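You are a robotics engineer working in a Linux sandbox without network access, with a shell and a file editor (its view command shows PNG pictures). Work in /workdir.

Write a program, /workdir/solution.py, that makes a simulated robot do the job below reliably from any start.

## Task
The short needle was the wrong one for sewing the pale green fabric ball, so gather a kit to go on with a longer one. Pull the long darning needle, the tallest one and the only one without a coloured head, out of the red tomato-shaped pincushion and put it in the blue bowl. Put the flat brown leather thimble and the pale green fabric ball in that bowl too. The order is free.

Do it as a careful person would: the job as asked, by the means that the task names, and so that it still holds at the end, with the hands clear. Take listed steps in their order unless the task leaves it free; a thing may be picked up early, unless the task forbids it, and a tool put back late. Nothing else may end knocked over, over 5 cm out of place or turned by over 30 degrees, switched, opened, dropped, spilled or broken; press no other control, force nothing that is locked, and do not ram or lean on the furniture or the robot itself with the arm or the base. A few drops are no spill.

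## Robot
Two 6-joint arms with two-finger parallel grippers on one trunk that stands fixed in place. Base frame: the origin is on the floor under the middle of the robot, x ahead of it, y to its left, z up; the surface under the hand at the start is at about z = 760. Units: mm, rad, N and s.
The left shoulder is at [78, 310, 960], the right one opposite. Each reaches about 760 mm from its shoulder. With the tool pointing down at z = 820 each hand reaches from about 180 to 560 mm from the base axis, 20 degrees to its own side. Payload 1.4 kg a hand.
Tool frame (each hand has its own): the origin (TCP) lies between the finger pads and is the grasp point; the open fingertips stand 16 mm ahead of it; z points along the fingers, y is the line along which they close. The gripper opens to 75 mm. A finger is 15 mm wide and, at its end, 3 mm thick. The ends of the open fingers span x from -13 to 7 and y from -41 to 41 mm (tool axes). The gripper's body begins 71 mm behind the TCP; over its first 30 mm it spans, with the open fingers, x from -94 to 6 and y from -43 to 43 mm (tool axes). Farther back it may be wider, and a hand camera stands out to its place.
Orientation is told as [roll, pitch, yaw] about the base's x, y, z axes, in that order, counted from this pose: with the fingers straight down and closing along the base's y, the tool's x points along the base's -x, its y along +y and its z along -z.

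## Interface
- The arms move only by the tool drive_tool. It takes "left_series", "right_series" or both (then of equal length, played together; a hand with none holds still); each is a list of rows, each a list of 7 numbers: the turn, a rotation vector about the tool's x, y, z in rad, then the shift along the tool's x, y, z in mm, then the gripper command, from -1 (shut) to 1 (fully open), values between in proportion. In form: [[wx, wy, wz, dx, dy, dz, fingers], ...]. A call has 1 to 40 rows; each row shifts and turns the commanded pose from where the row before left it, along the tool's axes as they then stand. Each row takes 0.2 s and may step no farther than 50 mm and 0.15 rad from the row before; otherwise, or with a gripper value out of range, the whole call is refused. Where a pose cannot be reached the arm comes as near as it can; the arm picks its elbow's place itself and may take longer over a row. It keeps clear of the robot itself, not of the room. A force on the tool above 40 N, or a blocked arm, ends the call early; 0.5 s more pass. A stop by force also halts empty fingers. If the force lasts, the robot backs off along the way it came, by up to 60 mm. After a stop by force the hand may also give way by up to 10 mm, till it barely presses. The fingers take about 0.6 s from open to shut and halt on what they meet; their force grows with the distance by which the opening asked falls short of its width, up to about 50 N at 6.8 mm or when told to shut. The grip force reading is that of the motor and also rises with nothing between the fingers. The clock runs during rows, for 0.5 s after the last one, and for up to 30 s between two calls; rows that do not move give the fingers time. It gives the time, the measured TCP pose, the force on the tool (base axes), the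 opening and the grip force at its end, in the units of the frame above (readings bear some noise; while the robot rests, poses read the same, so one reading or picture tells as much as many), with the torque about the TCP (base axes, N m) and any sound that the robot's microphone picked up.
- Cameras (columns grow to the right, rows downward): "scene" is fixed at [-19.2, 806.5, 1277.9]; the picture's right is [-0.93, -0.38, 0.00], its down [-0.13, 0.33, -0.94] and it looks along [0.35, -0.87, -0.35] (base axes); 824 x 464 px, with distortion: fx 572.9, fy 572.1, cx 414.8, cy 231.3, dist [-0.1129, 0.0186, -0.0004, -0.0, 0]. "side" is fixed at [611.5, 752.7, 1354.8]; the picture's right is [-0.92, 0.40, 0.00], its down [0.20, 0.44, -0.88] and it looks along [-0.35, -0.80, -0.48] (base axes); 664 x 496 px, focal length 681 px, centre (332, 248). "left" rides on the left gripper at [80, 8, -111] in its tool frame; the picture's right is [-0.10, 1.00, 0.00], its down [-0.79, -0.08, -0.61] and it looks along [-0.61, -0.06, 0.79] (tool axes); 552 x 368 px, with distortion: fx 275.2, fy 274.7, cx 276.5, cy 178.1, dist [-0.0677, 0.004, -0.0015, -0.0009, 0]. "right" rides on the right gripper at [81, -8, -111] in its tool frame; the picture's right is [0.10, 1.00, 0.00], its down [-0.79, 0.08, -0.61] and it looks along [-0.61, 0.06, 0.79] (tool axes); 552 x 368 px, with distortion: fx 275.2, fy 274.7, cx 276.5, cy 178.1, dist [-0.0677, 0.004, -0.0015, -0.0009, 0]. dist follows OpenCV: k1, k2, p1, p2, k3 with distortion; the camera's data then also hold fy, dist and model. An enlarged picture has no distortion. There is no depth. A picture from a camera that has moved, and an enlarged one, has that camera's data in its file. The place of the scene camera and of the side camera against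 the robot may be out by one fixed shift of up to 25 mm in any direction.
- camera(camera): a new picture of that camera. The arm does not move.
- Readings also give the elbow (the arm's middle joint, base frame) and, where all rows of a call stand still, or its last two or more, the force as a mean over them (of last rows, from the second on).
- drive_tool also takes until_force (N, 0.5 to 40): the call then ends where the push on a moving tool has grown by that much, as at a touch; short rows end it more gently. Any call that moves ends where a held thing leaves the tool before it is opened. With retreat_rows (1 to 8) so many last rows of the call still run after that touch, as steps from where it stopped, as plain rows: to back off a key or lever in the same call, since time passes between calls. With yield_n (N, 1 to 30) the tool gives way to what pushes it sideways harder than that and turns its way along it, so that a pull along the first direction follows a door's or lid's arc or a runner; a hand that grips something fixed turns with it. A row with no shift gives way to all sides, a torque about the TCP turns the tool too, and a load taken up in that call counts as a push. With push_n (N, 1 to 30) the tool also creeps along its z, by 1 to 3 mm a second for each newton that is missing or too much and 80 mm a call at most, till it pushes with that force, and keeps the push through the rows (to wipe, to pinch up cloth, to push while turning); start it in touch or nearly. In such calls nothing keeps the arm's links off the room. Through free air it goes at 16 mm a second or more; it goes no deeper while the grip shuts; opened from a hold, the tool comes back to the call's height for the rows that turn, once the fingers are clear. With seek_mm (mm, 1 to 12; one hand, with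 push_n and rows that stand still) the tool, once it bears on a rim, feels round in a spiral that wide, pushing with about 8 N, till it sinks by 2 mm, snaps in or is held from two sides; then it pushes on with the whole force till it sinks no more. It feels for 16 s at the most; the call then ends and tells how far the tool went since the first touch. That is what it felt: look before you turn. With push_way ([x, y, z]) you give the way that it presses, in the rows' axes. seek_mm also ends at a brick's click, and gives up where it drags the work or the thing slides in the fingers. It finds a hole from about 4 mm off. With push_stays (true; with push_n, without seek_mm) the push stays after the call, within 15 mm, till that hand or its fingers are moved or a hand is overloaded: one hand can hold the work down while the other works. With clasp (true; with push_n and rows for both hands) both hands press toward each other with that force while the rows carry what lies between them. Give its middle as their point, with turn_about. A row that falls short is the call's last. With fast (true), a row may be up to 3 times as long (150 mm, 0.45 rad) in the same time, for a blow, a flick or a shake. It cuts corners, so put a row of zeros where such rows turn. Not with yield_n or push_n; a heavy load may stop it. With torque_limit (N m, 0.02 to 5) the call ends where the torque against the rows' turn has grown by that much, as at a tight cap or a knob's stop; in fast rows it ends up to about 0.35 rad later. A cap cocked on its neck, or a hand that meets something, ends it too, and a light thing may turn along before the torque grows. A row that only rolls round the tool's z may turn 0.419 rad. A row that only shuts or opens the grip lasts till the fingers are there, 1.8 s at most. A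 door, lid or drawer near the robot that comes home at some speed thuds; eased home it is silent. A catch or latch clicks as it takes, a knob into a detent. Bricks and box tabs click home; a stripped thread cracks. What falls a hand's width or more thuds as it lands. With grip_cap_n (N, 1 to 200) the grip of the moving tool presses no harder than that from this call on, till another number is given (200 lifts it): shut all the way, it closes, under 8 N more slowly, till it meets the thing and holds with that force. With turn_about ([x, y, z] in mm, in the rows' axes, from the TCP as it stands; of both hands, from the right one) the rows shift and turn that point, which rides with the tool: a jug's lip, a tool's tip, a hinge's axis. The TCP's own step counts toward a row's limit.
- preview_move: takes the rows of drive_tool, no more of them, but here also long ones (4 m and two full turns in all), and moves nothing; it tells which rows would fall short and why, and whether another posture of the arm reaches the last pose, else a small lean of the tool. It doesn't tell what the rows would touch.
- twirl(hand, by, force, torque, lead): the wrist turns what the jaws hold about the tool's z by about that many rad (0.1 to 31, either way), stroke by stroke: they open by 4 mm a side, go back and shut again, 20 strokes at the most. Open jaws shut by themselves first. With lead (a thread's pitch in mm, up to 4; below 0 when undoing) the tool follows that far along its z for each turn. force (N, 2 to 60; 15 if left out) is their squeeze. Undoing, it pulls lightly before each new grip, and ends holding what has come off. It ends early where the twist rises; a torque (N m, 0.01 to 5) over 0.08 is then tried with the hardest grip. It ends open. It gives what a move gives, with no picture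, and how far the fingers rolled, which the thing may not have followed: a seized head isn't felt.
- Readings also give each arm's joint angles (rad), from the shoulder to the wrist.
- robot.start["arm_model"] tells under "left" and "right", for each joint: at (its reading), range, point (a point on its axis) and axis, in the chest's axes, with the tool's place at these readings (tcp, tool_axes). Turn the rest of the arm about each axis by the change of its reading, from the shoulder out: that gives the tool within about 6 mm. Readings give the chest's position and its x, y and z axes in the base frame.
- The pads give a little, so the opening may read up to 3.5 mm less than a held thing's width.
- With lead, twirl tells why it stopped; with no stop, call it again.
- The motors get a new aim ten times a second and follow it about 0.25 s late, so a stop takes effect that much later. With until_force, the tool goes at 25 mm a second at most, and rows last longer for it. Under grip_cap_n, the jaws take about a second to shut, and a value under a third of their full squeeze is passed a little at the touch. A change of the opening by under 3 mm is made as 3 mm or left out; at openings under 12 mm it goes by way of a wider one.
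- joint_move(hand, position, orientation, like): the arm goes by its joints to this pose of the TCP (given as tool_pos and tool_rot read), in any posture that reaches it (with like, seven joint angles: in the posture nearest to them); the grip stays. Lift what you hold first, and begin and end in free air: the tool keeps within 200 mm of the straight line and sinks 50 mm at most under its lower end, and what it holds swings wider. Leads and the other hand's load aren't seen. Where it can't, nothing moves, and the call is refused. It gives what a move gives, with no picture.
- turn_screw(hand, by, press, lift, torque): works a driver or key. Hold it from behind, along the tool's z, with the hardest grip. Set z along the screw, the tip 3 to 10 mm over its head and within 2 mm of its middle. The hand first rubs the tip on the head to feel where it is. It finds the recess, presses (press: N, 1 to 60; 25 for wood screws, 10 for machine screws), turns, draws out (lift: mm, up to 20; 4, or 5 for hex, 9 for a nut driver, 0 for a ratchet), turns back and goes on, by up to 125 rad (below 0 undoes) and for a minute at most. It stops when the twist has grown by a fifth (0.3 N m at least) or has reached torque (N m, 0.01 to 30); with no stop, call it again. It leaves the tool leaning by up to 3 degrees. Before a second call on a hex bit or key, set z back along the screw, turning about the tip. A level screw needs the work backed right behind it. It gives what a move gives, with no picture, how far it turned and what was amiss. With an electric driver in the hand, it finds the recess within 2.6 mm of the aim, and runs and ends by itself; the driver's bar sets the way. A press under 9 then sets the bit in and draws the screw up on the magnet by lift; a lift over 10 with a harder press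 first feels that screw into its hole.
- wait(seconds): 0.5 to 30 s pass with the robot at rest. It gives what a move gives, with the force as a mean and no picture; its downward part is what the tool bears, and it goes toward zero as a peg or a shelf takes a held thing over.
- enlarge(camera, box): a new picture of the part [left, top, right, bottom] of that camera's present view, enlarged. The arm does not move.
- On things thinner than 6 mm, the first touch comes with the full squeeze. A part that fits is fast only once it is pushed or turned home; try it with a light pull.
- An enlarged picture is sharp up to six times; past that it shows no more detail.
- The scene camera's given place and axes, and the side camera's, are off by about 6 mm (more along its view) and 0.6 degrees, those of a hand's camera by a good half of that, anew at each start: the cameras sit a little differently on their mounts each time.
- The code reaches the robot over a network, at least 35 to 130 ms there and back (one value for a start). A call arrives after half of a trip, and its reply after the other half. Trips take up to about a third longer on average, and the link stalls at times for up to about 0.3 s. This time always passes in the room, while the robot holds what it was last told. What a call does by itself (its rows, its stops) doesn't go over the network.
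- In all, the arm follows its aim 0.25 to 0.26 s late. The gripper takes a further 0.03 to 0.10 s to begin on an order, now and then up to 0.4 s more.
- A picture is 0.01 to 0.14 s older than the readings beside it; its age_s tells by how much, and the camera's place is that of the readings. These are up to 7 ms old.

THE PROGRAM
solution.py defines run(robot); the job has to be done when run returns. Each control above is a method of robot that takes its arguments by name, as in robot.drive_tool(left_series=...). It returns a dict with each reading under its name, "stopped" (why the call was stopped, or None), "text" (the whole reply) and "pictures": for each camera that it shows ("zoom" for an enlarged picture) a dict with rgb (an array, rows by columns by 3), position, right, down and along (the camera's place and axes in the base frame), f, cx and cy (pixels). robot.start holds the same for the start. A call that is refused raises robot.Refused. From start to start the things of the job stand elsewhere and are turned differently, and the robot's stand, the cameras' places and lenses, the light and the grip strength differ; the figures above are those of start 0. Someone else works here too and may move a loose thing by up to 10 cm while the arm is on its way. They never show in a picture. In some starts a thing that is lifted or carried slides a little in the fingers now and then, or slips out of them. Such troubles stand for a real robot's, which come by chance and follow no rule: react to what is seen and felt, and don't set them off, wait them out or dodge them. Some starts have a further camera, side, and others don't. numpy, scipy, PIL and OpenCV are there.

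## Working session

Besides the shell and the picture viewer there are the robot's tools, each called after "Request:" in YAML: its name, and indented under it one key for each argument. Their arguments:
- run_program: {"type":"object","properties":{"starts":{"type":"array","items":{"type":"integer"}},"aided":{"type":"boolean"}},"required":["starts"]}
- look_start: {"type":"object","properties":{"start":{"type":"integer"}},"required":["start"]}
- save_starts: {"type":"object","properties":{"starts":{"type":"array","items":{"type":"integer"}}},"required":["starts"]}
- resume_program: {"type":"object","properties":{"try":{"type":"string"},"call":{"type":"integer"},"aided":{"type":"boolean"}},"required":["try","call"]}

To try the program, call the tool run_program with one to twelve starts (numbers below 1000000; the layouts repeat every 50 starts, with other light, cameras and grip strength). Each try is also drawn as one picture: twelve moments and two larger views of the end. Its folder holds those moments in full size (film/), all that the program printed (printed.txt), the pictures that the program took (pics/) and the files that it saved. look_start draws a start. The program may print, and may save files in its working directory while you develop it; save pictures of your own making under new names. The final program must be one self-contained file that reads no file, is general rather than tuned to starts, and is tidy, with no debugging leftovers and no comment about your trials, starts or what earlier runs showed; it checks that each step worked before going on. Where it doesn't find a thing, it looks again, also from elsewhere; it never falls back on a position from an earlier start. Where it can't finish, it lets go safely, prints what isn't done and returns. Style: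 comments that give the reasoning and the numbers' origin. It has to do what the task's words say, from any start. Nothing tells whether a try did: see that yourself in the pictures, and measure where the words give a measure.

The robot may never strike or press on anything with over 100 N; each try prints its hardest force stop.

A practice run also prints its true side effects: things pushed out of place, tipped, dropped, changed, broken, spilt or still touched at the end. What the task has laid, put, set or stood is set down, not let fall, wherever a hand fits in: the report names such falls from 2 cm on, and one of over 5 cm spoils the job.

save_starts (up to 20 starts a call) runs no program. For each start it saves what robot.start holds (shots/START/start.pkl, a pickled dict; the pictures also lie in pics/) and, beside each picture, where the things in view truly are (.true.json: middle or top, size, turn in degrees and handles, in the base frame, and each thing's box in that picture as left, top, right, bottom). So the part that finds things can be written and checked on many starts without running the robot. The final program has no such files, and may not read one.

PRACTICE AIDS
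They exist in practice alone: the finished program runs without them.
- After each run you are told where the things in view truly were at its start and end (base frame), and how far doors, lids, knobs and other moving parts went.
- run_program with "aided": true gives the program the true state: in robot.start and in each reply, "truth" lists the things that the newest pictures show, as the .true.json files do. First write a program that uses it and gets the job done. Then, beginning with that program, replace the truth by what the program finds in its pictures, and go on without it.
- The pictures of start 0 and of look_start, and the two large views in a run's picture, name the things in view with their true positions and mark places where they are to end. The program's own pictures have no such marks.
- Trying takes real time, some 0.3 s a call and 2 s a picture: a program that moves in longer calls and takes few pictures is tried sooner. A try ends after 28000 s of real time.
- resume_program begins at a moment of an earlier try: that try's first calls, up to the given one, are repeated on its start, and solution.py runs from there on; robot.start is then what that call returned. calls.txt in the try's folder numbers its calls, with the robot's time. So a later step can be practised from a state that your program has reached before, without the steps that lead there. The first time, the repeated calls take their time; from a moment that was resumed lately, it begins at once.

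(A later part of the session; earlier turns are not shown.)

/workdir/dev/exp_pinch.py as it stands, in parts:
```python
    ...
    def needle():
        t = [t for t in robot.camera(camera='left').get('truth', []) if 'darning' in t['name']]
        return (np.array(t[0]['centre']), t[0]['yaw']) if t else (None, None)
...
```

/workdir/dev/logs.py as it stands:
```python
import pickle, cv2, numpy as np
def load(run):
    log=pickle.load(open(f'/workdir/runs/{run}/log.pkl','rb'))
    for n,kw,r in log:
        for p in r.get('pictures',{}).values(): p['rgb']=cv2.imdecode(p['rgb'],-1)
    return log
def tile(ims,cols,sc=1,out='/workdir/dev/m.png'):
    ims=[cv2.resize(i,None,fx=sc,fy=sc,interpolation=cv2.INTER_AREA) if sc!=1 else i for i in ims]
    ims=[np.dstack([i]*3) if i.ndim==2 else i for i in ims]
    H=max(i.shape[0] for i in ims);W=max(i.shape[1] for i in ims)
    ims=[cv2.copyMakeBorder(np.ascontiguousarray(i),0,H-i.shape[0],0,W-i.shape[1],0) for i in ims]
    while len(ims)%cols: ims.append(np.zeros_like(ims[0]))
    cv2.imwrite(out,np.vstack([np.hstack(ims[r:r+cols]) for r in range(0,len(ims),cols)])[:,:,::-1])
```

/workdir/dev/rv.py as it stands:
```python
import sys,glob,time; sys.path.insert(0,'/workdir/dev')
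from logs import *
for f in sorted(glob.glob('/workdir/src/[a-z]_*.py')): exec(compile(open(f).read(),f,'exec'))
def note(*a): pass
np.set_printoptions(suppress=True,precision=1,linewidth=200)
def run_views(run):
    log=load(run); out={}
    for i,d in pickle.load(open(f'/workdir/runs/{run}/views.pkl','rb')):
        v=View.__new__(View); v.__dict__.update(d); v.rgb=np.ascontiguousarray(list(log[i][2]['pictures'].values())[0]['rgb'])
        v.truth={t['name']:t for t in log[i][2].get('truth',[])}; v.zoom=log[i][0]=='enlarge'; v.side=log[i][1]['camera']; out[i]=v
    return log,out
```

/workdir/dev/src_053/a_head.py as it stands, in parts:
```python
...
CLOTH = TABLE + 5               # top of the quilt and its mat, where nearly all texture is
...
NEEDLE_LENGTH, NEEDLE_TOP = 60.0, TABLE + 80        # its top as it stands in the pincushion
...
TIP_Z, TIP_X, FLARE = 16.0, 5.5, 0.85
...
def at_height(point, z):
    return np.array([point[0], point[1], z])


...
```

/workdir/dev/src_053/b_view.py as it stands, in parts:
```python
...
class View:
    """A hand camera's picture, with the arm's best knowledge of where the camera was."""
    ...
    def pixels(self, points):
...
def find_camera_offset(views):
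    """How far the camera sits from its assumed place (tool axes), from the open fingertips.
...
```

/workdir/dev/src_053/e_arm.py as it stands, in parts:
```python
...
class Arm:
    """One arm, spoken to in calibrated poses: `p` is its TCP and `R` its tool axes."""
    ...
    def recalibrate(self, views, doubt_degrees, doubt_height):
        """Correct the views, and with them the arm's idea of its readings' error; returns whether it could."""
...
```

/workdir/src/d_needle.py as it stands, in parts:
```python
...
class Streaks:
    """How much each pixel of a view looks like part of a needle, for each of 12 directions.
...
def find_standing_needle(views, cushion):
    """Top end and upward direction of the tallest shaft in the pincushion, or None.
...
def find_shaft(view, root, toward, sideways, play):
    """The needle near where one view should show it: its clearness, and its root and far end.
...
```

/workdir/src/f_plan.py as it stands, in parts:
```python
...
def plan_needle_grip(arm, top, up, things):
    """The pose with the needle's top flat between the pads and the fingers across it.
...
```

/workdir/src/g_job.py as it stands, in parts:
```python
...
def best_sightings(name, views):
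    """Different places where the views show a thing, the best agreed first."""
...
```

```bash
cd /workdir; cat > dev/replay.py <<'E'
import sys,json; sys.path.insert(0,'/workdir/dev')
from rv import *
import rv
rv.note=lambda *a: a[0]=='~' or print('  ',*a)
class Fake:
    def __init__(s,start): s.start=start
def setup(start,side): return Arm(Fake(start),side)
def pic(run,name,arm,width=75.):
    d=json.load(open(f'runs/{run}/pics/{name}.json')); d['rgb']=cv2.imread(f'runs/{run}/pics/{name}.png')[:,:,::-1]
    ax=Rotation.from_matrix(np.array([d['right'],d['down'],d['along']]).T).as_matrix()
    R=ax@arm.camera_axes.T; arm.reading=(np.array(d['position'])-R@arm.nominal,R); arm.width=width
    return View(d,arm)
if __name__=='__main__':
    run='053_start318'; arm=setup(load('054_start318')[0][2],'left'); arm.nominal=arm.camera_place.copy()
    vs=[pic(run,n,arm) for n in ('005_left','008_left','012_left')]
    off=find_camera_offset(vs); print(off); arm.camera_place=arm.camera_place+off
    for v in vs: v.eye=v.eye+v.tool@off
    arm.recalibrate(vs,4,8)
    def measure(look,names):
        c=best_sightings('pincushion',[pic(run,look,arm)])[0].place
        vs=[pic(run,n+'_zoom',arm) for n in names]
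        lev=arm.recalibrate(vs,2,6); r=find_standing_needle(vs,c); print(look,c,r and (r[0],r[1].round(2).tolist()))
        if r:
            top,up=r; scale=(NEEDLE_TOP-CLOTH)/(top[2]-CLOTH)
            if lev and abs(scale-1)<.12:
                top=vs[1].eye+scale*(top-vs[1].eye); arm.lift+=NEEDLE_TOP-top[2]; top=at_height(top,NEEDLE_TOP)
            print('   lift',arm.lift); return top,up
    top,up=measure('016_left',('019','023','026'))
    place,axes=plan_needle_grip(arm,top,up,{})
    outline=(top-np.linspace(0,60,7)[:,None]*up-place)@axes*[1,0,1]; print(outline)
    v=pic(run,'039_zoom',arm,0.); needle=arm.p+outline@arm.R.T
    root,point=needle[np.abs(outline[:,0]-TIP_X-3).argmin()],needle[-1]
    for play in (3,5): print(play,find_shaft(v,root,root+.7*(point-root),arm.R[:,1],play)[0])
    S=Streaks(v,root); im=np.hstack([v.rgb,np.dstack([(S.maps.max(0)*255).astype(np.uint8)]*3)])
    for q in v.pixels([root,root+.7*(point-root),point]): cv2.circle(im,tuple(q.astype(int)),4,(0,255,0))
    tile([im],1,1.4)
    for look,names in (('044_left',('047','051','054')),('058_left',('061','065','068')),('072_left',('075','079','082')),('086_left',('089','093','096')),('100_left',('103','107','110'))): measure(look,names)
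    for n in ('174_left','178_left','182_left','187_left'): print(n,[(s.place,round(s.score,2),s.whole) for s in best_sightings('ball',[pic(run,n,arm)])])
E
python3 dev/replay.py
```

```text
[-0.9 -0.1 -3.4]
   skew left True [0.  0.5 0.1] 0.25129584116447884
   skew left True [-0.7  0.2  0.2] 4.172031291723828
016_left [470.2 201.3 782. ] (array([494.5, 224.9, 843. ]), [0.19, 0.27, 0.94])
   lift -2.804754631694392
[[-6.9 -0.   1. ]
 [ 1.7 -0.   6. ]
 [10.4  0.  11. ]
 [19.1 -0.  16. ]
 [27.7  0.  21. ]
 [36.4 -0.  26. ]
 [45.  -0.  31. ]]
3 0.4170107
5 0.4170107
   skew left True [-0.7  0.6  0.3] 2.7894461696797794
044_left [464.4 203.5 782. ] (array([447.3, 187.1, 835. ]), [-0.49, 0.49, 0.73])
   lift 15.993589787266858
   skew left True [-0.6  0.6  0.2] 5.9558517491100815
058_left [473.7 202.2 782. ] (array([433. , 195.7, 837. ]), [-0.61, 0.15, 0.78])
   lift 13.042257110295225
   skew left True [-0.5  0.2  0.1] 6.35182645230095
072_left [471.3 202.6 782. ] (array([452. , 231.9, 836.5]), [-0.45, 0.3, 0.84])
   lift 14.660901550727157
   skew left True [-0.4  0.4  0.2] 5.9482826805207445
086_left [472.9 202.7 782. ] (array([435.4, 231. , 850.5]), [-0.57, 0.44, 0.69])
   lift 5.9482826805207445
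   skew left True [-0.5  0.4  0.3] 4.4163190235059915
100_left [468.2 204.3 782. ] (array([450.2, 214.1, 832. ]), [-0.58, 0.33, 0.74])
   lift 25.120604616157436
174_left [(array([ 338.9, -107.1,  775.5]), np.float64(0.44), np.True_)]
178_left []
182_left [(array([ 336.4, -102.3,  775.5]), np.float64(0.3), np.True_)]
187_left [(array([ 345.5, -111.9,  775.5]), np.float64(0.21), np.True_)]
```

View /workdir/dev/m.png

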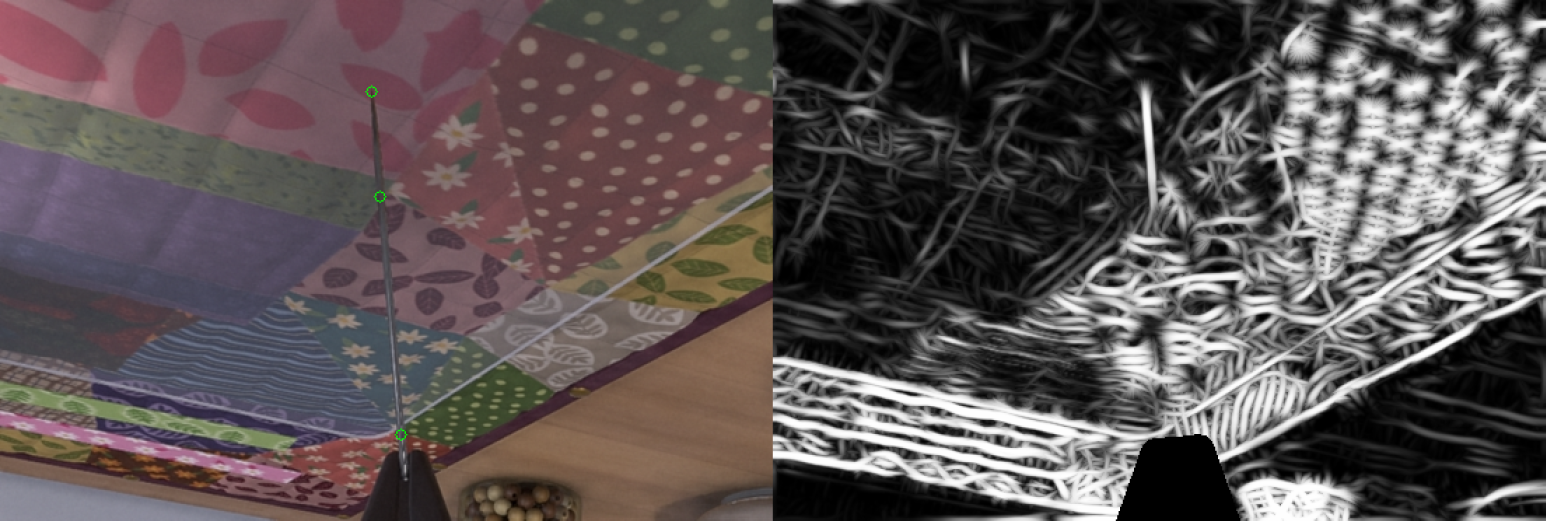

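```bash
cd /workdir && wc -l src/*.py && cat src/d_needle.py
```

```text
  156 src/a_head.py
  187 src/b_view.py
  290 src/c_find.py
  113 src/d_needle.py
  159 src/e_arm.py
  170 src/f_plan.py
  516 src/g_job.py
 1591 total

# ------------------------------------------------------------------------------ finding the needle

class Streaks:
    """How much each pixel of a view looks like part of a needle, for each of 12 directions.

    Steel shows dark in one place and bright in the next, so all that counts is a thin
    stripe that differs in the same way from both its sides.
    """
    DIRECTIONS = 12

    def __init__(self, view, near):
        self.view = view
        colours = np.log(view.rgb.astype(np.float32) + 12)
        aside = max(2.0, 1.1 * view.scale(near))        # just clear of a needle 1 mm thick
        grid = np.mgrid[-12:13, -12:13][::-1].transpose(1, 2, 0)
        maps = []
        for angle in np.arange(self.DIRECTIONS) * np.pi / self.DIRECTIONS:
            along, across = grid @ [np.cos(angle), np.sin(angle)], grid @ [-np.sin(angle), np.cos(angle)]
            strokes = [likeness(along, 0, aside) * likeness(across, at, 0.6) for at in (0, -aside, aside)]
            middle, one, other = (cv2.filter2D(colours, -1, s / s.sum()) for s in strokes)
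            stripe = (middle - np.maximum(one, other)).clip(0) + (np.minimum(one, other) - middle).clip(0)
            # Saturated at a contrast of some 15 %, so that length counts rather than glare.
            maps.append(np.tanh(cv2.GaussianBlur(stripe.mean(axis=2), (0, 0), 0.8) / 0.12))
        self.maps = np.array(maps) * view.free()

    def along(self, lines):
        """The evidence at the points of straight lines, given as [..., point, xyz]."""
        pixels = self.view.pixels(lines)
        way = pixels[..., -1:, :] - pixels[..., :1, :]
        direction = np.round(np.arctan2(way[..., 1], way[..., 0]) / np.pi * self.DIRECTIONS) % self.DIRECTIONS
        where = np.broadcast_arrays(direction, pixels[..., 1], pixels[..., 0])
        return map_coordinates(self.maps, where, order=1)


def line_end(evidence):
    """Index at which a line that begins with clear evidence fades out."""
    return np.cumsum(evidence - 0.5 * np.median(evidence[:len(evidence) // 4])).argmax()


def find_standing_needle(views, cushion):
    """Top end and upward direction of the tallest shaft in the pincushion, or None.

    The pins' heads end 17 mm over the cushion and the needle 36 mm, so a steep line that all
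    views show from 10 to 30 mm over it can only be the needle.
    """
    level = cushion[2] + CUSHION_HEIGHT / 2 + 22
    streaks = [Streaks(view, at_height(cushion, level)) for view in views]
    rises = np.arange(-12.0, 9.0)

    def points(lines, rises):
        """Lines are given as x and y on the level and their two slopes."""
        flat = lines[..., None, :2] + lines[..., None, 2:] * rises[:, None]
        return np.concatenate([flat, np.broadcast_to(level + rises[:, None], flat[..., :1].shape)], axis=-1)

    def support(lines):
        each = np.array([s.along(points(lines, rises)) for s in streaks])
        halves = [each[..., :10].mean(axis=-1), each[..., 10:].mean(axis=-1)]
        return np.exp(np.log(np.concatenate(halves) + 0.02).mean(axis=0))

    # Where on the level do all views see a streak? Try every lean up to 35 degrees from there.
    spots = at_height(cushion, level) + np.pad(np.mgrid[-50:50:0.4, -50:50:0.4].T, ((0, 0), (0, 0), (0, 1)))
    common = np.prod([sample(s.maps.max(axis=0), s.view.pixels(spots)) for s in streaks], axis=0)
    peaks = np.flatnonzero(common == cv2.dilate(common, np.ones((3, 3))))
    spots = spots.reshape(-1, 3)[peaks[np.argsort(-common.flat[peaks])[:150]], :2]
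    slopes = np.mgrid[-0.7:0.71:0.05, -0.7:0.71:0.05].reshape(2, -1).T
    lines = np.concatenate(np.broadcast_arrays(spots[:, None], slopes), axis=-1).reshape(-1, 4)
    fits = [minimize(lambda line: -support(line), line, method="Nelder-Mead",
                     options={"initial_simplex": line + np.diag([0.5, 0.5, 0.04, 0.04, 0])[:, :4],
                              "xatol": 0.01, "fatol": 0.002})
            for line in lines[np.argsort(-support(lines))[:6]]]
    best = min(fits, key=lambda fit: fit.fun)
    shaft = points(best.x, np.arange(-12.0, 40.0, 0.5))
    top = shaft[line_end(np.mean([s.along(shaft) for s in streaks], axis=0))]
    if -best.fun < 0.25 or top[2] < level + 5:
        return None
    return top, unit(shaft[-1] - shaft[0])


def find_shaft(view, root, toward, sideways, play):
    """The needle near where one view should show it: its clearness, and its root and far end.

    The expected line runs from `root` to `toward`; each end may be off `sideways` by `play`.
    """
    streaks = Streaks(view, root)
    offsets = np.mgrid[-play:play:0.25, -2:2.1:0.5].reshape(2, -1).T.cumsum(axis=1)
    ends = np.array([root, toward]) + offsets[:, :, None] * sideways
    evidence = streaks.along(np.linspace(ends[:, 0], ends[:, 1], 40, axis=1))
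    support = np.sqrt(evidence[:, :20].mean(axis=1) * evidence[:, 20:].mean(axis=1))
    root, toward = ends[support.argmax()]
    shaft = root + unit(toward - root) * np.arange(0, NEEDLE_LENGTH, 0.5)[:, None]
    return support.max(), shaft[line_end(streaks.along(shaft))]


def find_lying_needle(view, middle, radius):
    """A straight streak of the needle's length, lying level with `middle` and within `radius` of it."""
    streaks = Streaks(view, middle)
    mask = (streaks.maps.max(axis=0) > 0.4) * view.within(ring(middle, radius))
    third = view.scale(middle) * NEEDLE_LENGTH / 3
    pieces = cv2.HoughLinesP(mask, 1, np.pi / 360, int(third / 2), minLineLength=third, maxLineGap=third / 5)
    if pieces is None:
        return None
    ends = view.on_plane(pieces.reshape(-1, 2), middle[2]).reshape(-1, 2, 3)
    headings = bearing((ends[:, 1] - ends[:, 0]).T)[:, None] + np.arange(-3, 3.1, 0.5)
    ways = compass(headings.ravel())
    middles = np.repeat(ends.mean(axis=1), headings.shape[1], axis=0)
    lines = middles[:, None] + np.arange(-70, 71)[:, None] * ways[:, None]
    # A needle ends; the mat's edge and the quilt's seams go on beyond its length.
    pattern = np.r_[np.full(12, -1 / 24), np.zeros(6), np.full(55, 1 / 55), np.zeros(6), np.full(12, -1 / 24)]
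    scores = correlate1d(streaks.along(lines), pattern, axis=1, mode="constant")
    line, point = np.unravel_index(scores.argmax(), scores.shape)
    note("lying needle", scores.max(), lines[line, point], bearing(ways[line]), len(pieces))
    return Sighting(lines[line, point], scores.max(), bearing(ways[line])) if scores.max() > 0.4 else None
```

```bash
cd /workdir && cat src/g_job.py
```

```text
# ------------------------------------------------------------------------------ the job

# Places to look from, for the left hand (the right one mirrors them): x, y, z, heading, tilt.
# The survey's three face the quilt alike and lie well apart, as the calibration needs.
SURVEY = (300, 170, 1000, -10, 10), (380, 150, 970, -10, 25), (350, 40, 980, -20, 20)
NEARER_QUILT = (440, 130, 960, -10, 35), (420, 10, 970, -25, 35)
SEARCH = ((260, 30, 950, -35, 0), (240, 190, 950, -10, 0), (220, 420, 950, 40, 0), (320, 320, 950, 0, 10),
          (430, 240, 930, 0, 25), (430, 60, 930, -25, 30))
PARK = 270, 400, 990, 0, 0
CLEARLY = 0.3           # a finder's score for a thing seen from close by; look-alikes stay below
ATTEMPTS = 6

Load = namedtuple("Load", "arm name outline")       # a held thing; the outline is in the tool frame


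def best_sightings(name, views):
    """Different places where the views show a thing, the best agreed first."""
    seen = [list(FINDERS[name](view)) for view in views]

    def agreement(sighting):
        return sighting.score * (1 + sighting.whole) + sum(
            max((s.score for s in others if apart(s.place, sighting.place) < 20), default=0) for others in seen)

    return distinct(sum(seen, []), agreement)


def needle_shows(arm, outline, asides=(0,)):
    """Whether the needle stands out from the fingertips, at one of these distances from their middle."""
    needle = arm.p + outline @ arm.R.T
    root, point = needle[np.abs(outline[:, 0] - TIP_X - 3).argmin()], needle[-1]
    view = arm.look_closely((root + point) / 2, 45)
    roots = root + np.outer(asides, arm.R[:, 1])
    shaft = 0.7 * (point - root)
    clearness = [find_shaft(view, start, start + shaft, arm.R[:, 1], play=3)[0] for start in roots]
    note("in hand", clearness)
    return max(clearness) > 0.5


class Job:
    def __init__(self, robot):
        self.arms = [Arm(robot, side) for side in ("left", "right")]
        self.things = {}            # the latest sighting of each thing, by name
        self.load = None
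        self.misses = 0             # grips in a row that came up empty
        self.nudged = False         # the bowl is slid aside once at most
        self.needle_drawn = False   # set once the needle has been seen in the fingers
        # One camera hardly tells how far off the needle is, so each miss is followed by
        # a try deeper or shallower; the pads take an error of about 10 either way.
        self.needle_depths = cycle((0, 9, -9))

    # -------------------------------------------------------------------------- getting about

    def check(self, stopped):
        """To be called on the result of each move: is the load still there, and did the move end well?"""
        if self.load:
            arm, name, outline = self.load
            # The fingers read shut on the needle. But a move stops where a load leaves, so look then.
            held = (not stopped or needle_shows(arm, outline)) if name == "needle" else arm.width > EMPTY
            if not held:
                self.load = None
                self.things[name] = Sighting(at_height(arm.p, TABLE + BULK[name][1]))
                raise Trouble(f"the {name} is not in the fingers")
        if stopped:
            raise Trouble(stopped)

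    def go(self, arm, place, axes, speed=120.0):
        """Go straight to a pose; if that way leads through the robot or out of reach, by way of mid-reach."""
        stopped = arm.move(place, axes, speed)
        if stopped == FELL_SHORT:
            roomy = at_height(arm.pivots[0] + 300 * compass(arm.facing(arm.p)), max(arm.p[2], TRAVEL))
            stopped = arm.move(roomy) or arm.move(roomy + 30 * UP, axes) or arm.move(place, axes, speed)
        self.check(stopped)

    def travel(self, arm, place, axes):
        """Move above the things, first straight up if the hand is down among them."""
        if arm.p[2] < TRAVEL - 15:
            self.check(arm.move(at_height(arm.p, TRAVEL)))
        if not self.load:
            arm.opening = FULL_OPENING
        self.go(arm, place, axes)

    def visit(self, arm, x, y, z, heading, tilt):
        self.travel(arm, np.array([x, y * arm.outward, z]), attitude(heading * arm.outward, tilt))

    def park(self, arm):
        if not arm.parked:
            self.visit(arm, *PARK)
            arm.parked = True

    def take_turn(self, arm):
        """Make way for this arm, and calibrate it if it has not worked yet."""
        for other in self.arms:
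            if other is not arm:
                self.park(other)
        if not arm.calibrated:
            self.calibrate(arm)

    def look_from(self, arm, outlooks):
        views = []
        for outlook in outlooks:
            self.visit(arm, *outlook)
            views.append(arm.look())
        return views

    def calibrate(self, arm):
        """Measure the errors of the camera's mount and of the readings, and note what is in view."""
        views = self.look_from(arm, SURVEY)
        offset = find_camera_offset(views)
        if offset is not None:
            arm.camera_place = arm.camera_place + offset
            for view in views:
                view.eye = view.eye + view.tool @ offset
        if not arm.recalibrate(views, doubt_degrees=4, doubt_height=8):
            views = views[1:] + self.look_from(arm, NEARER_QUILT)
            arm.recalibrate(views, doubt_degrees=4, doubt_height=8)
        note("offset", offset)
        arm.calibrated = True
        for name in FINDERS:
            found = best_sightings(name, views)
            note("survey", name, [(s.place, s.score) for s in found[:3]])
            if found and found[0].score > 0.5 and name not in self.things:
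                self.things[name] = found[0]

    def handiest(self, *places):
        """The loaded arm, or else the one with the shorter way to the farthest of these places."""
        if self.load:
            return self.load.arm
        return min(self.arms, key=lambda arm: max(apart(place, arm.pivots[0]) for place in places))

    # -------------------------------------------------------------------------- finding

    def sight(self, view, name, near, trust=0):
        """Note a thing if the view shows it clearly near a place, or faintly within `trust` of it."""
        found = [s for s in best_sightings(name, [view]) if apart(s.place, near) < 140]
        note("sight", name, [(s.place, s.score, s.heading, s.whole) for s in found[:3]])
        for seen in found:
            if seen.score > (CLEARLY / 2 if apart(seen.place, near) < trust else CLEARLY):
                self.things[name] = seen
                return seen
        return None

    def size_up(self, view, name, near):
        """Sight a thing, and the neighbours of one that is to be picked up.

        The room between them is known well only from one picture of both.
        """
        found = self.sight(view, name, near)
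        if found and name in HOLD:
            for other in FINDERS.keys() - {name}:
                self.sight(view, other, found.place)
        return found

    def inspect(self, arm, name, place):
        """Look at a place from close above, and again if the thing lies off to one side."""
        for _ in range(3):
            pose = plan_look(arm, place, self.others(name))
            if pose is None:
                return None
            self.take_turn(arm)
            self.travel(arm, *pose)
            thing = self.size_up(arm.look(), name, place)
            if thing is None or (thing.whole and apart(thing.place, place) < 35):
                break
            place = thing.place
        return thing

    def leads(self, name):
        """Places worth a close look: where the thing was, what wider searches show, then faint hints."""
        if name in self.things:
            yield self.things[name].place
        # A load stays well inside the table's edge, where the survey's places are.
        rounds = [(SURVEY, self.load.arm)] if self.load else product((SURVEY, SEARCH), self.arms[::-1])
        hints = []
        for outlooks, arm in rounds:
            self.take_turn(arm)
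            found = best_sightings(name, self.look_from(arm, outlooks))[:2]
            yield from (s.place for s in found if s.score > CLEARLY)
            hints += [s for s in found if s.score <= CLEARLY]
        yield from (s.place for s in distinct(hints, lambda s: s.score)[:3])

    def locate(self, name):
        """Find a thing; returns the arm that is to deal with it, now above it."""
        for place in self.leads(name):
            arm = self.handiest(place, self.things["bowl"].place if "bowl" in self.things else place)
            if self.inspect(arm, name, place):
                return arm
        raise Missing(f"the {name} is nowhere to be seen")

    def others(self, *names):
        return {name: thing for name, thing in self.things.items() if name not in names}

    def in_bowl(self, arm, name):
        """Look into the bowl for a thing."""
        if not self.inspect(arm, "bowl", self.things["bowl"].place):
            arm = self.locate("bowl")
        bowl = self.things["bowl"]
        if name == "needle":
            floor = at_height(bowl.place, TABLE + BOWL_SECTION[1][0] + 1)
            found = find_lying_needle(arm.look_closely(floor, 75), floor, 40)
        else:
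            found = find_in_bowl(arm.look(), bowl, name)
        if found:
            self.things[name] = found
        return found is not None

    # -------------------------------------------------------------------------- taking

    def make_room(self, arm, name):
        """Slide the bowl away from a thing that has fallen too close to it; returns whether it did."""
        bowl, thing = self.things["bowl"].place, self.things[name].place
        if self.nudged or apart(bowl, thing) > BOWL_RADIUS + ELBOW_ROOM:
            return False
        plan = plan_nudge(arm, bowl, thing, self.others("bowl"))
        if plan is None:
            return False
        place, axes, shift = plan
        self.travel(arm, at_height(place, TRAVEL), axes)
        arm.grip(0.0)
        self.check(arm.move(place + 10 * UP, speed=50) or arm.creep(place, 2.0))
        self.nudged = True
        self.check(arm.drive(shift, speed=25) or arm.creep(place + shift, 3.0))
        note("nudged", place, shift, arm.p)
        self.check(arm.move(place + shift / 2 + 10 * UP, speed=30))
        return True

    def aim_at(self, arm, name, tilt):
        """Bring the hand over a thing, turned to take it; returns the opening and pose for that."""
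        for _ in range(4):
            thing = self.things[name]
            plan = plan_pick(arm, name, thing, self.others(name), tilt)
            if plan is None:
                raise Trouble(f"the hand cannot get at the {name}")
            opening, place, axes = plan
            # Tilted by over 25 degrees, the hand stays back a little to keep the thing in the picture.
            back = 110 * max(np.hypot(*axes[:2, 2]) - 0.4, 0) * compass(bearing(-axes[:, 0]))
            self.travel(arm, at_height(place - back, TRAVEL), axes)
            self.check(arm.move(place - back + CARRY * UP, speed=60))
            # Seen with the hand already turned, most of the readings' error drops out of the aim.
            seen = self.size_up(arm.look(), name, thing.place)
            if seen is None:
                raise Trouble(f"the {name} is no longer where it was")
            if seen.whole and apart(seen.place, thing.place) < 15 and askew(seen.heading, thing.heading) < 15:
                return opening, place + seen.place - thing.place, axes
        raise Trouble(f"the pictures disagree on where the {name} lies")

    def centre_on(self, arm, name, place, axes):
        """Sink to just above the thing and correct the sideways aim; returns the place to go down to.

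        If the thing seems to wander sideways as the hand sinks, the hand has a roll that its
        readings don't show. Left alone, that would put one finger on the thing.
        """
        far, high = self.things[name], arm.p[2]
        self.check(arm.move(place + 28 * UP, speed=50))
        near = self.sight(arm.look(), name, far.place)
        if near is None:        # the fingers may hide it
            return place
        if apart(near.place, far.place) > 20:
            raise Trouble(f"the {name} is no longer where it was")
        across = axes[:, 1]
        wander = (near.place - far.place) @ across
        roll = np.clip(wander / (arm.p[2] - high), -0.14, 0.14)
        arm.skew = turn(roll * np.cross(UP, across)) @ arm.skew
        aside = (wander - roll * (arm.p[2] - near.place[2])) * across
        note("centre", name, "wander", wander, "roll", np.degrees(roll), "aside", aside @ across, "along", (near.place - far.place) @ axes[:, 0], high - arm.p[2])
        self.things[name] = far._replace(place=far.place + aside)
        self.check(arm.move(place + aside + 28 * UP, axes, speed=30))
        return place + aside

    def grasp(self, arm, name):
        """Close the fingers on a thing, their tips standing on the table; returns where the TCP is for that."""
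        # Plumb fingers get deepest beside a low thing, but their flare needs room. After
        # a miss they lean further, in case it came down on something that isn't known.
        tilt = (0 if self.things[name].in_the_open else UPRIGHT) + 12 * (self.misses % 3)
        note("tilt", name, tilt)
        lift = arm.lift
        for _ in range(3):
            opening, place, axes = self.aim_at(arm, name, tilt)
            arm.grip(opening)
            place = self.centre_on(arm, name, place, axes)
            self.check(arm.creep(place + HEIGHT_DOUBT * UP, 2.0) or arm.touch_down(place[2] - HEIGHT_DOUBT))
            note("touch", name, arm.p - place)
            # The table gives a truer height than the pictures. A wrong height has also put the
            # aim out, by three quarters as much, so after a large correction aim again.
            error = np.clip(place[2] - arm.p[2], -HEIGHT_DOUBT, HEIGHT_DOUBT)
            arm.lift += error
            if abs(error) < 7:
                arm.grip(0.0)
                break
        note("grip", name, arm.width, arm.squeeze, arm.p - place)
        if not EMPTY < arm.width < opening - 10:
            arm.lift = lift         # what the hand stood on may not have been the table
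            self.misses += 1
            arm.grip(opening)
            raise Trouble(f"the fingers did not close on the {name}")
        self.misses = 0
        return place

    def pick_up(self, arm, name):
        """Take a thing off the table, and see that it has come along."""
        place = self.grasp(arm, name)
        thing, bowl = self.things.pop(name), self.things["bowl"].place
        outline = outline_of(name, thing)
        self.load = Load(arm, name, (outline - place) @ arm.R)
        under_rim = BOWL_RADIUS + 5 - apart(outline, bowl).min()
        if under_rim > 0:       # out sideways first, or it would lift the bowl
            self.check(arm.drive(under_rim * compass(bearing(thing.place - bowl)) + 12 * UP, speed=30))
        self.check(arm.move(arm.p + CARRY * UP, speed=50))
        if any(s.score > CLEARLY and apart(s.place, thing.place) < 20 for s in FINDERS[name](arm.look())):
            self.lower(place)
            self.release(place)
            raise Trouble(f"the fingers had taken something other than the {name}")

    def measure_needle(self, arm):
        """The standing needle's top and direction, from enlarged pictures taken 50 mm apart."""
        cushion = self.things["pincushion"].place
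        pose = plan_needle_views(arm, cushion)
        if pose is None:
            raise Trouble("the pincushion is out of reach")
        (place, axes), views = pose, []
        note("needle views", place, bearing(-axes[:, 0]) - arm.facing(cushion))
        for aside in (0, 50, 100):
            self.travel(arm, place - aside * axes[:, 1], axes)
            views.append(arm.look_closely(cushion + 30 * UP, 70))
        seen = self.sight(views[-1], "pincushion", cushion)
        if seen is None or apart(seen.place, cushion) > 25:
            raise Trouble("the pincushion is no longer where it was")
        levelled = arm.recalibrate(views, doubt_degrees=2, doubt_height=6)
        needle = find_standing_needle(views, cushion)
        if needle is None:
            raise Trouble("the pictures show no needle in the pincushion")
        top, up = needle
        note("needle", top, up)
        # All distances are as wrong as the steps between the pictures, by up to 8 %.
        # The needle's height over the cloth is the better yardstick, unless it has been moved.
        scale = (NEEDLE_TOP - CLOTH) / (top[2] - CLOTH)
        if levelled and abs(scale - 1) < 0.12:
            top = views[1].eye + scale * (top - views[1].eye)
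            arm.lift += NEEDLE_TOP - top[2]
            top = at_height(top, NEEDLE_TOP)
        note("scaled", top, arm.lift)
        return top, up

    def pull_needle(self, arm):
        """Take the needle by its top and draw it out along its own line."""
        top, up = self.measure_needle(arm)
        pose = plan_needle_grip(arm, top, up, self.others("pincushion"))
        if pose is None:
            raise Trouble("the needle is out of reach")
        place, axes = pose
        self.travel(arm, place + 55 * up, axes)
        arm.opening = NEEDLE_OPENING
        self.check(arm.move(place + 28 * up, speed=30))
        # One more look, now from the side and with the hand turned as it will grip.
        view = arm.look_closely(top - 5 * up, 45)
        clearness, end = find_shaft(view, top - 28 * up, top - 4 * up, view.axes[:, 0], play=10)
        note("shaft", clearness, (end - top) @ axes, "tilt", np.degrees(np.arccos(-axes[2, 2])), bearing(axes[:, 2]))
        if clearness < 0.5 or np.linalg.norm(end - top) > 14:
            raise Trouble("the needle is no longer where it was")
        end = end + next(self.needle_depths) * unit(end - view.eye)
        place = place + end - top
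        self.check(arm.drive(place + 8 * up - arm.p, speed=30) or arm.creep(place, 1.2))
        note("at needle", (arm.p - place) @ axes)
        arm.grip(0.0, FULL_SQUEEZE)
        note("squeeze", arm.squeeze)
        outline = (end - np.linspace(0, NEEDLE_LENGTH, 7)[:, None] * up - arm.p) @ arm.R * [1, 0, 1]
        stopped = arm.drive((PULL + 10) * up, speed=25)         # 10 go into turning the friction round
        if stopped or not needle_shows(arm, outline):
            arm.grip(NEEDLE_OPENING)
            raise Trouble(stopped or "the needle did not come with the fingers")
        self.load, self.needle_drawn = Load(arm, "needle", outline), True
        note("pulled", (arm.p - place - PULL * up) @ axes, arm.squeeze)

    def take(self, name):
        if name != "needle":
            arm = self.locate(name)
            self.pick_up(self.locate(name) if self.make_room(arm, name) else arm, name)
        elif self.needle_drawn:
            raise Missing("the needle has fallen, and is too thin to be pinched off the table")
        else:
            self.pull_needle(self.locate("pincushion"))

    # -------------------------------------------------------------------------- putting

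    def bring_over(self, middle):
        """Carry the load to just above the rim's height over a place; returns the pose to go down to."""
        arm, name, outline = self.load
        pose = plan_set_down(arm, outline, middle, self.things)
        if pose is None:
            return None
        place, axes = pose
        lowest = (np.vstack([outline, hand_points(arm.width)]) @ axes[2]).min()
        bowl = self.things["bowl"]
        at_rim = ring(bowl.place, BOWL_RADIUS, bowl.lean)[:, 2].max() - lowest
        hover, passing = at_height(place, at_rim + OVER_RIM[name]), at_rim + CARRY - BOWL_DEPTH
        if arm.p[2] > hover[2] + 45:        # from over the pincushion: clear its pins first
            self.go(arm, at_height(hover, arm.p[2]), axes, speed=80)
        elif arm.p[2] < passing - 20:
            self.check(arm.move(at_height(arm.p, passing), speed=50))
        self.go(arm, hover, axes, speed=80)
        return place

    def lower(self, place):
        """Go down to where the load is about to land; a hand that stays behind has met something."""
        arm = self.load.arm
        self.check(arm.move(place + 24 * UP, speed=40))
        note("lag", np.linalg.norm(arm.p - place - 24 * UP))
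        if np.linalg.norm(arm.p - place - 24 * UP) > LAG + 6:
            self.check(arm.move(place + CARRY * UP, speed=50))
            raise Trouble("the hand has come down on something")
        self.check(arm.drive(place + 12 * UP - arm.p, speed=30))

    def release(self, place):
        """Set the load down without pressing, which would tip the bowl; open a little and draw back."""
        arm, name, outline = self.load
        self.check(arm.drive(place + UP - arm.p, speed=20))
        note("down", name, arm.p - place, "middle z", (arm.p + arm.R @ outline.mean(axis=0))[2], arm.width, arm.squeeze)
        self.load = None
        self.things[name] = Sighting(at_height(arm.p + arm.R @ outline.mean(axis=0), TABLE + BULK[name][1]))
        arm.grip(arm.width + LET_GO)
        # The needle sinks into the soft pads and may stay in one; a light pinch frees it.
        for _ in range(3):
            if name != "needle" or not needle_shows(arm, outline, (-LET_GO / 2, LET_GO / 2)):
                break
            arm.grip(0.0, force=5)
            arm.grip(LET_GO)
        self.check(arm.move(place + CARRY * UP, speed=50))

    def lay_aside(self):
        """Lay the load on free table, as near the middle as may be, where both hands reach."""
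        spots = np.array([(x, y, TABLE) for y in sorted(range(-240, 241, 30), key=abs) for x in (420, 380)])
        for spot in spots[relief(self.things, spots, 60) == TABLE]:
            place = self.bring_over(spot)
            if place is not None:
                self.lower(place)
                return self.release(place)
        raise Trouble("there is no free place within reach")

    def put_in_bowl(self):
        """Carry the load to the bowl, following that if it has been moved, and set it down in it."""
        arm = self.load.arm
        for _ in range(4):
            bowl = self.things["bowl"]
            place = self.bring_over(bowl.place)
            if place is None:
                self.lay_aside()
                raise Trouble(f"the {arm.side} hand does not reach the bowl")
            view = arm.look()
            seen = self.sight(view, "bowl", bowl.place, trust=12)       # the rim may be seen very flat
            if seen is None:
                self.locate("bowl")
            elif apart(seen.place, bowl.place) < 20:
                # The rim's size tells the hand's height over it better than the readings do.
                rim = range_bowl(view, seen)
                note("rim", seen.place - rim)
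                arm.lift += seen.place[2] - rim[2]
                self.things["bowl"] = seen = seen._replace(place=at_height(rim, seen.place[2]))
                place = place + seen.place - bowl.place
                note("set down", self.load.name, place - seen.place, "axes z", arm.R[:, 2], "x", arm.R[:, 0])
                self.lower(place)
                if bowl_shows(arm.look(), seen):
                    return self.release(place)
                self.check(arm.move(place + CARRY * UP, speed=50))
        raise Trouble("the bowl does not stay in its place")

    # -------------------------------------------------------------------------- the whole

    def try_to_bring(self, name):
        """Go on with one thing from wherever it is now, till it is seen in the bowl."""
        if not self.load:
            if "bowl" not in self.things:
                self.locate("bowl")
            bowl = self.things["bowl"].place
            near = name in self.things and apart(self.things[name].place, bowl) < 2 * BOWL_RADIUS
            if near and self.in_bowl(self.handiest(bowl), name):
                return
            self.take(name)
        arm = self.load.arm
        self.put_in_bowl()
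        if not self.in_bowl(arm, name):
            raise Trouble("it does not show in the bowl")

    def bring(self, name):
        """Get one thing into the bowl, starting over after each mishap; returns whether it is there."""
        searches = 0
        for attempt in range(ATTEMPTS):
            try:
                self.try_to_bring(name)
                return True
            except Trouble as trouble:
                print(f"{name}, attempt {attempt + 1}: {trouble}")
                note("TROUBLE", name, trouble)
                searches += isinstance(trouble, Missing)
                if searches == 2:
                    break
        for _ in range(3):
            if self.load:
                with reported(f"laying down the {self.load.name}"):
                    self.lay_aside()
        return False


def run(robot):
    job = Job(robot)
    with reported("first look"):
        job.take_turn(job.arms[0])
    # The needle goes first, to lie flat on the bowl's floor. One thing may be in
    # the way of another, so whatever is still missing gets a second round.
    missing = ["needle", "thimble", "ball"]
    for _ in range(2):
        missing = [name for name in missing if not job.bring(name)]
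    for arm in job.arms:
        with reported(f"clearing the {arm.side} hand"):
            job.park(arm)
    print(f"Not in the bowl: {', '.join(missing)}." if missing else "All three things are in the bowl.")
```

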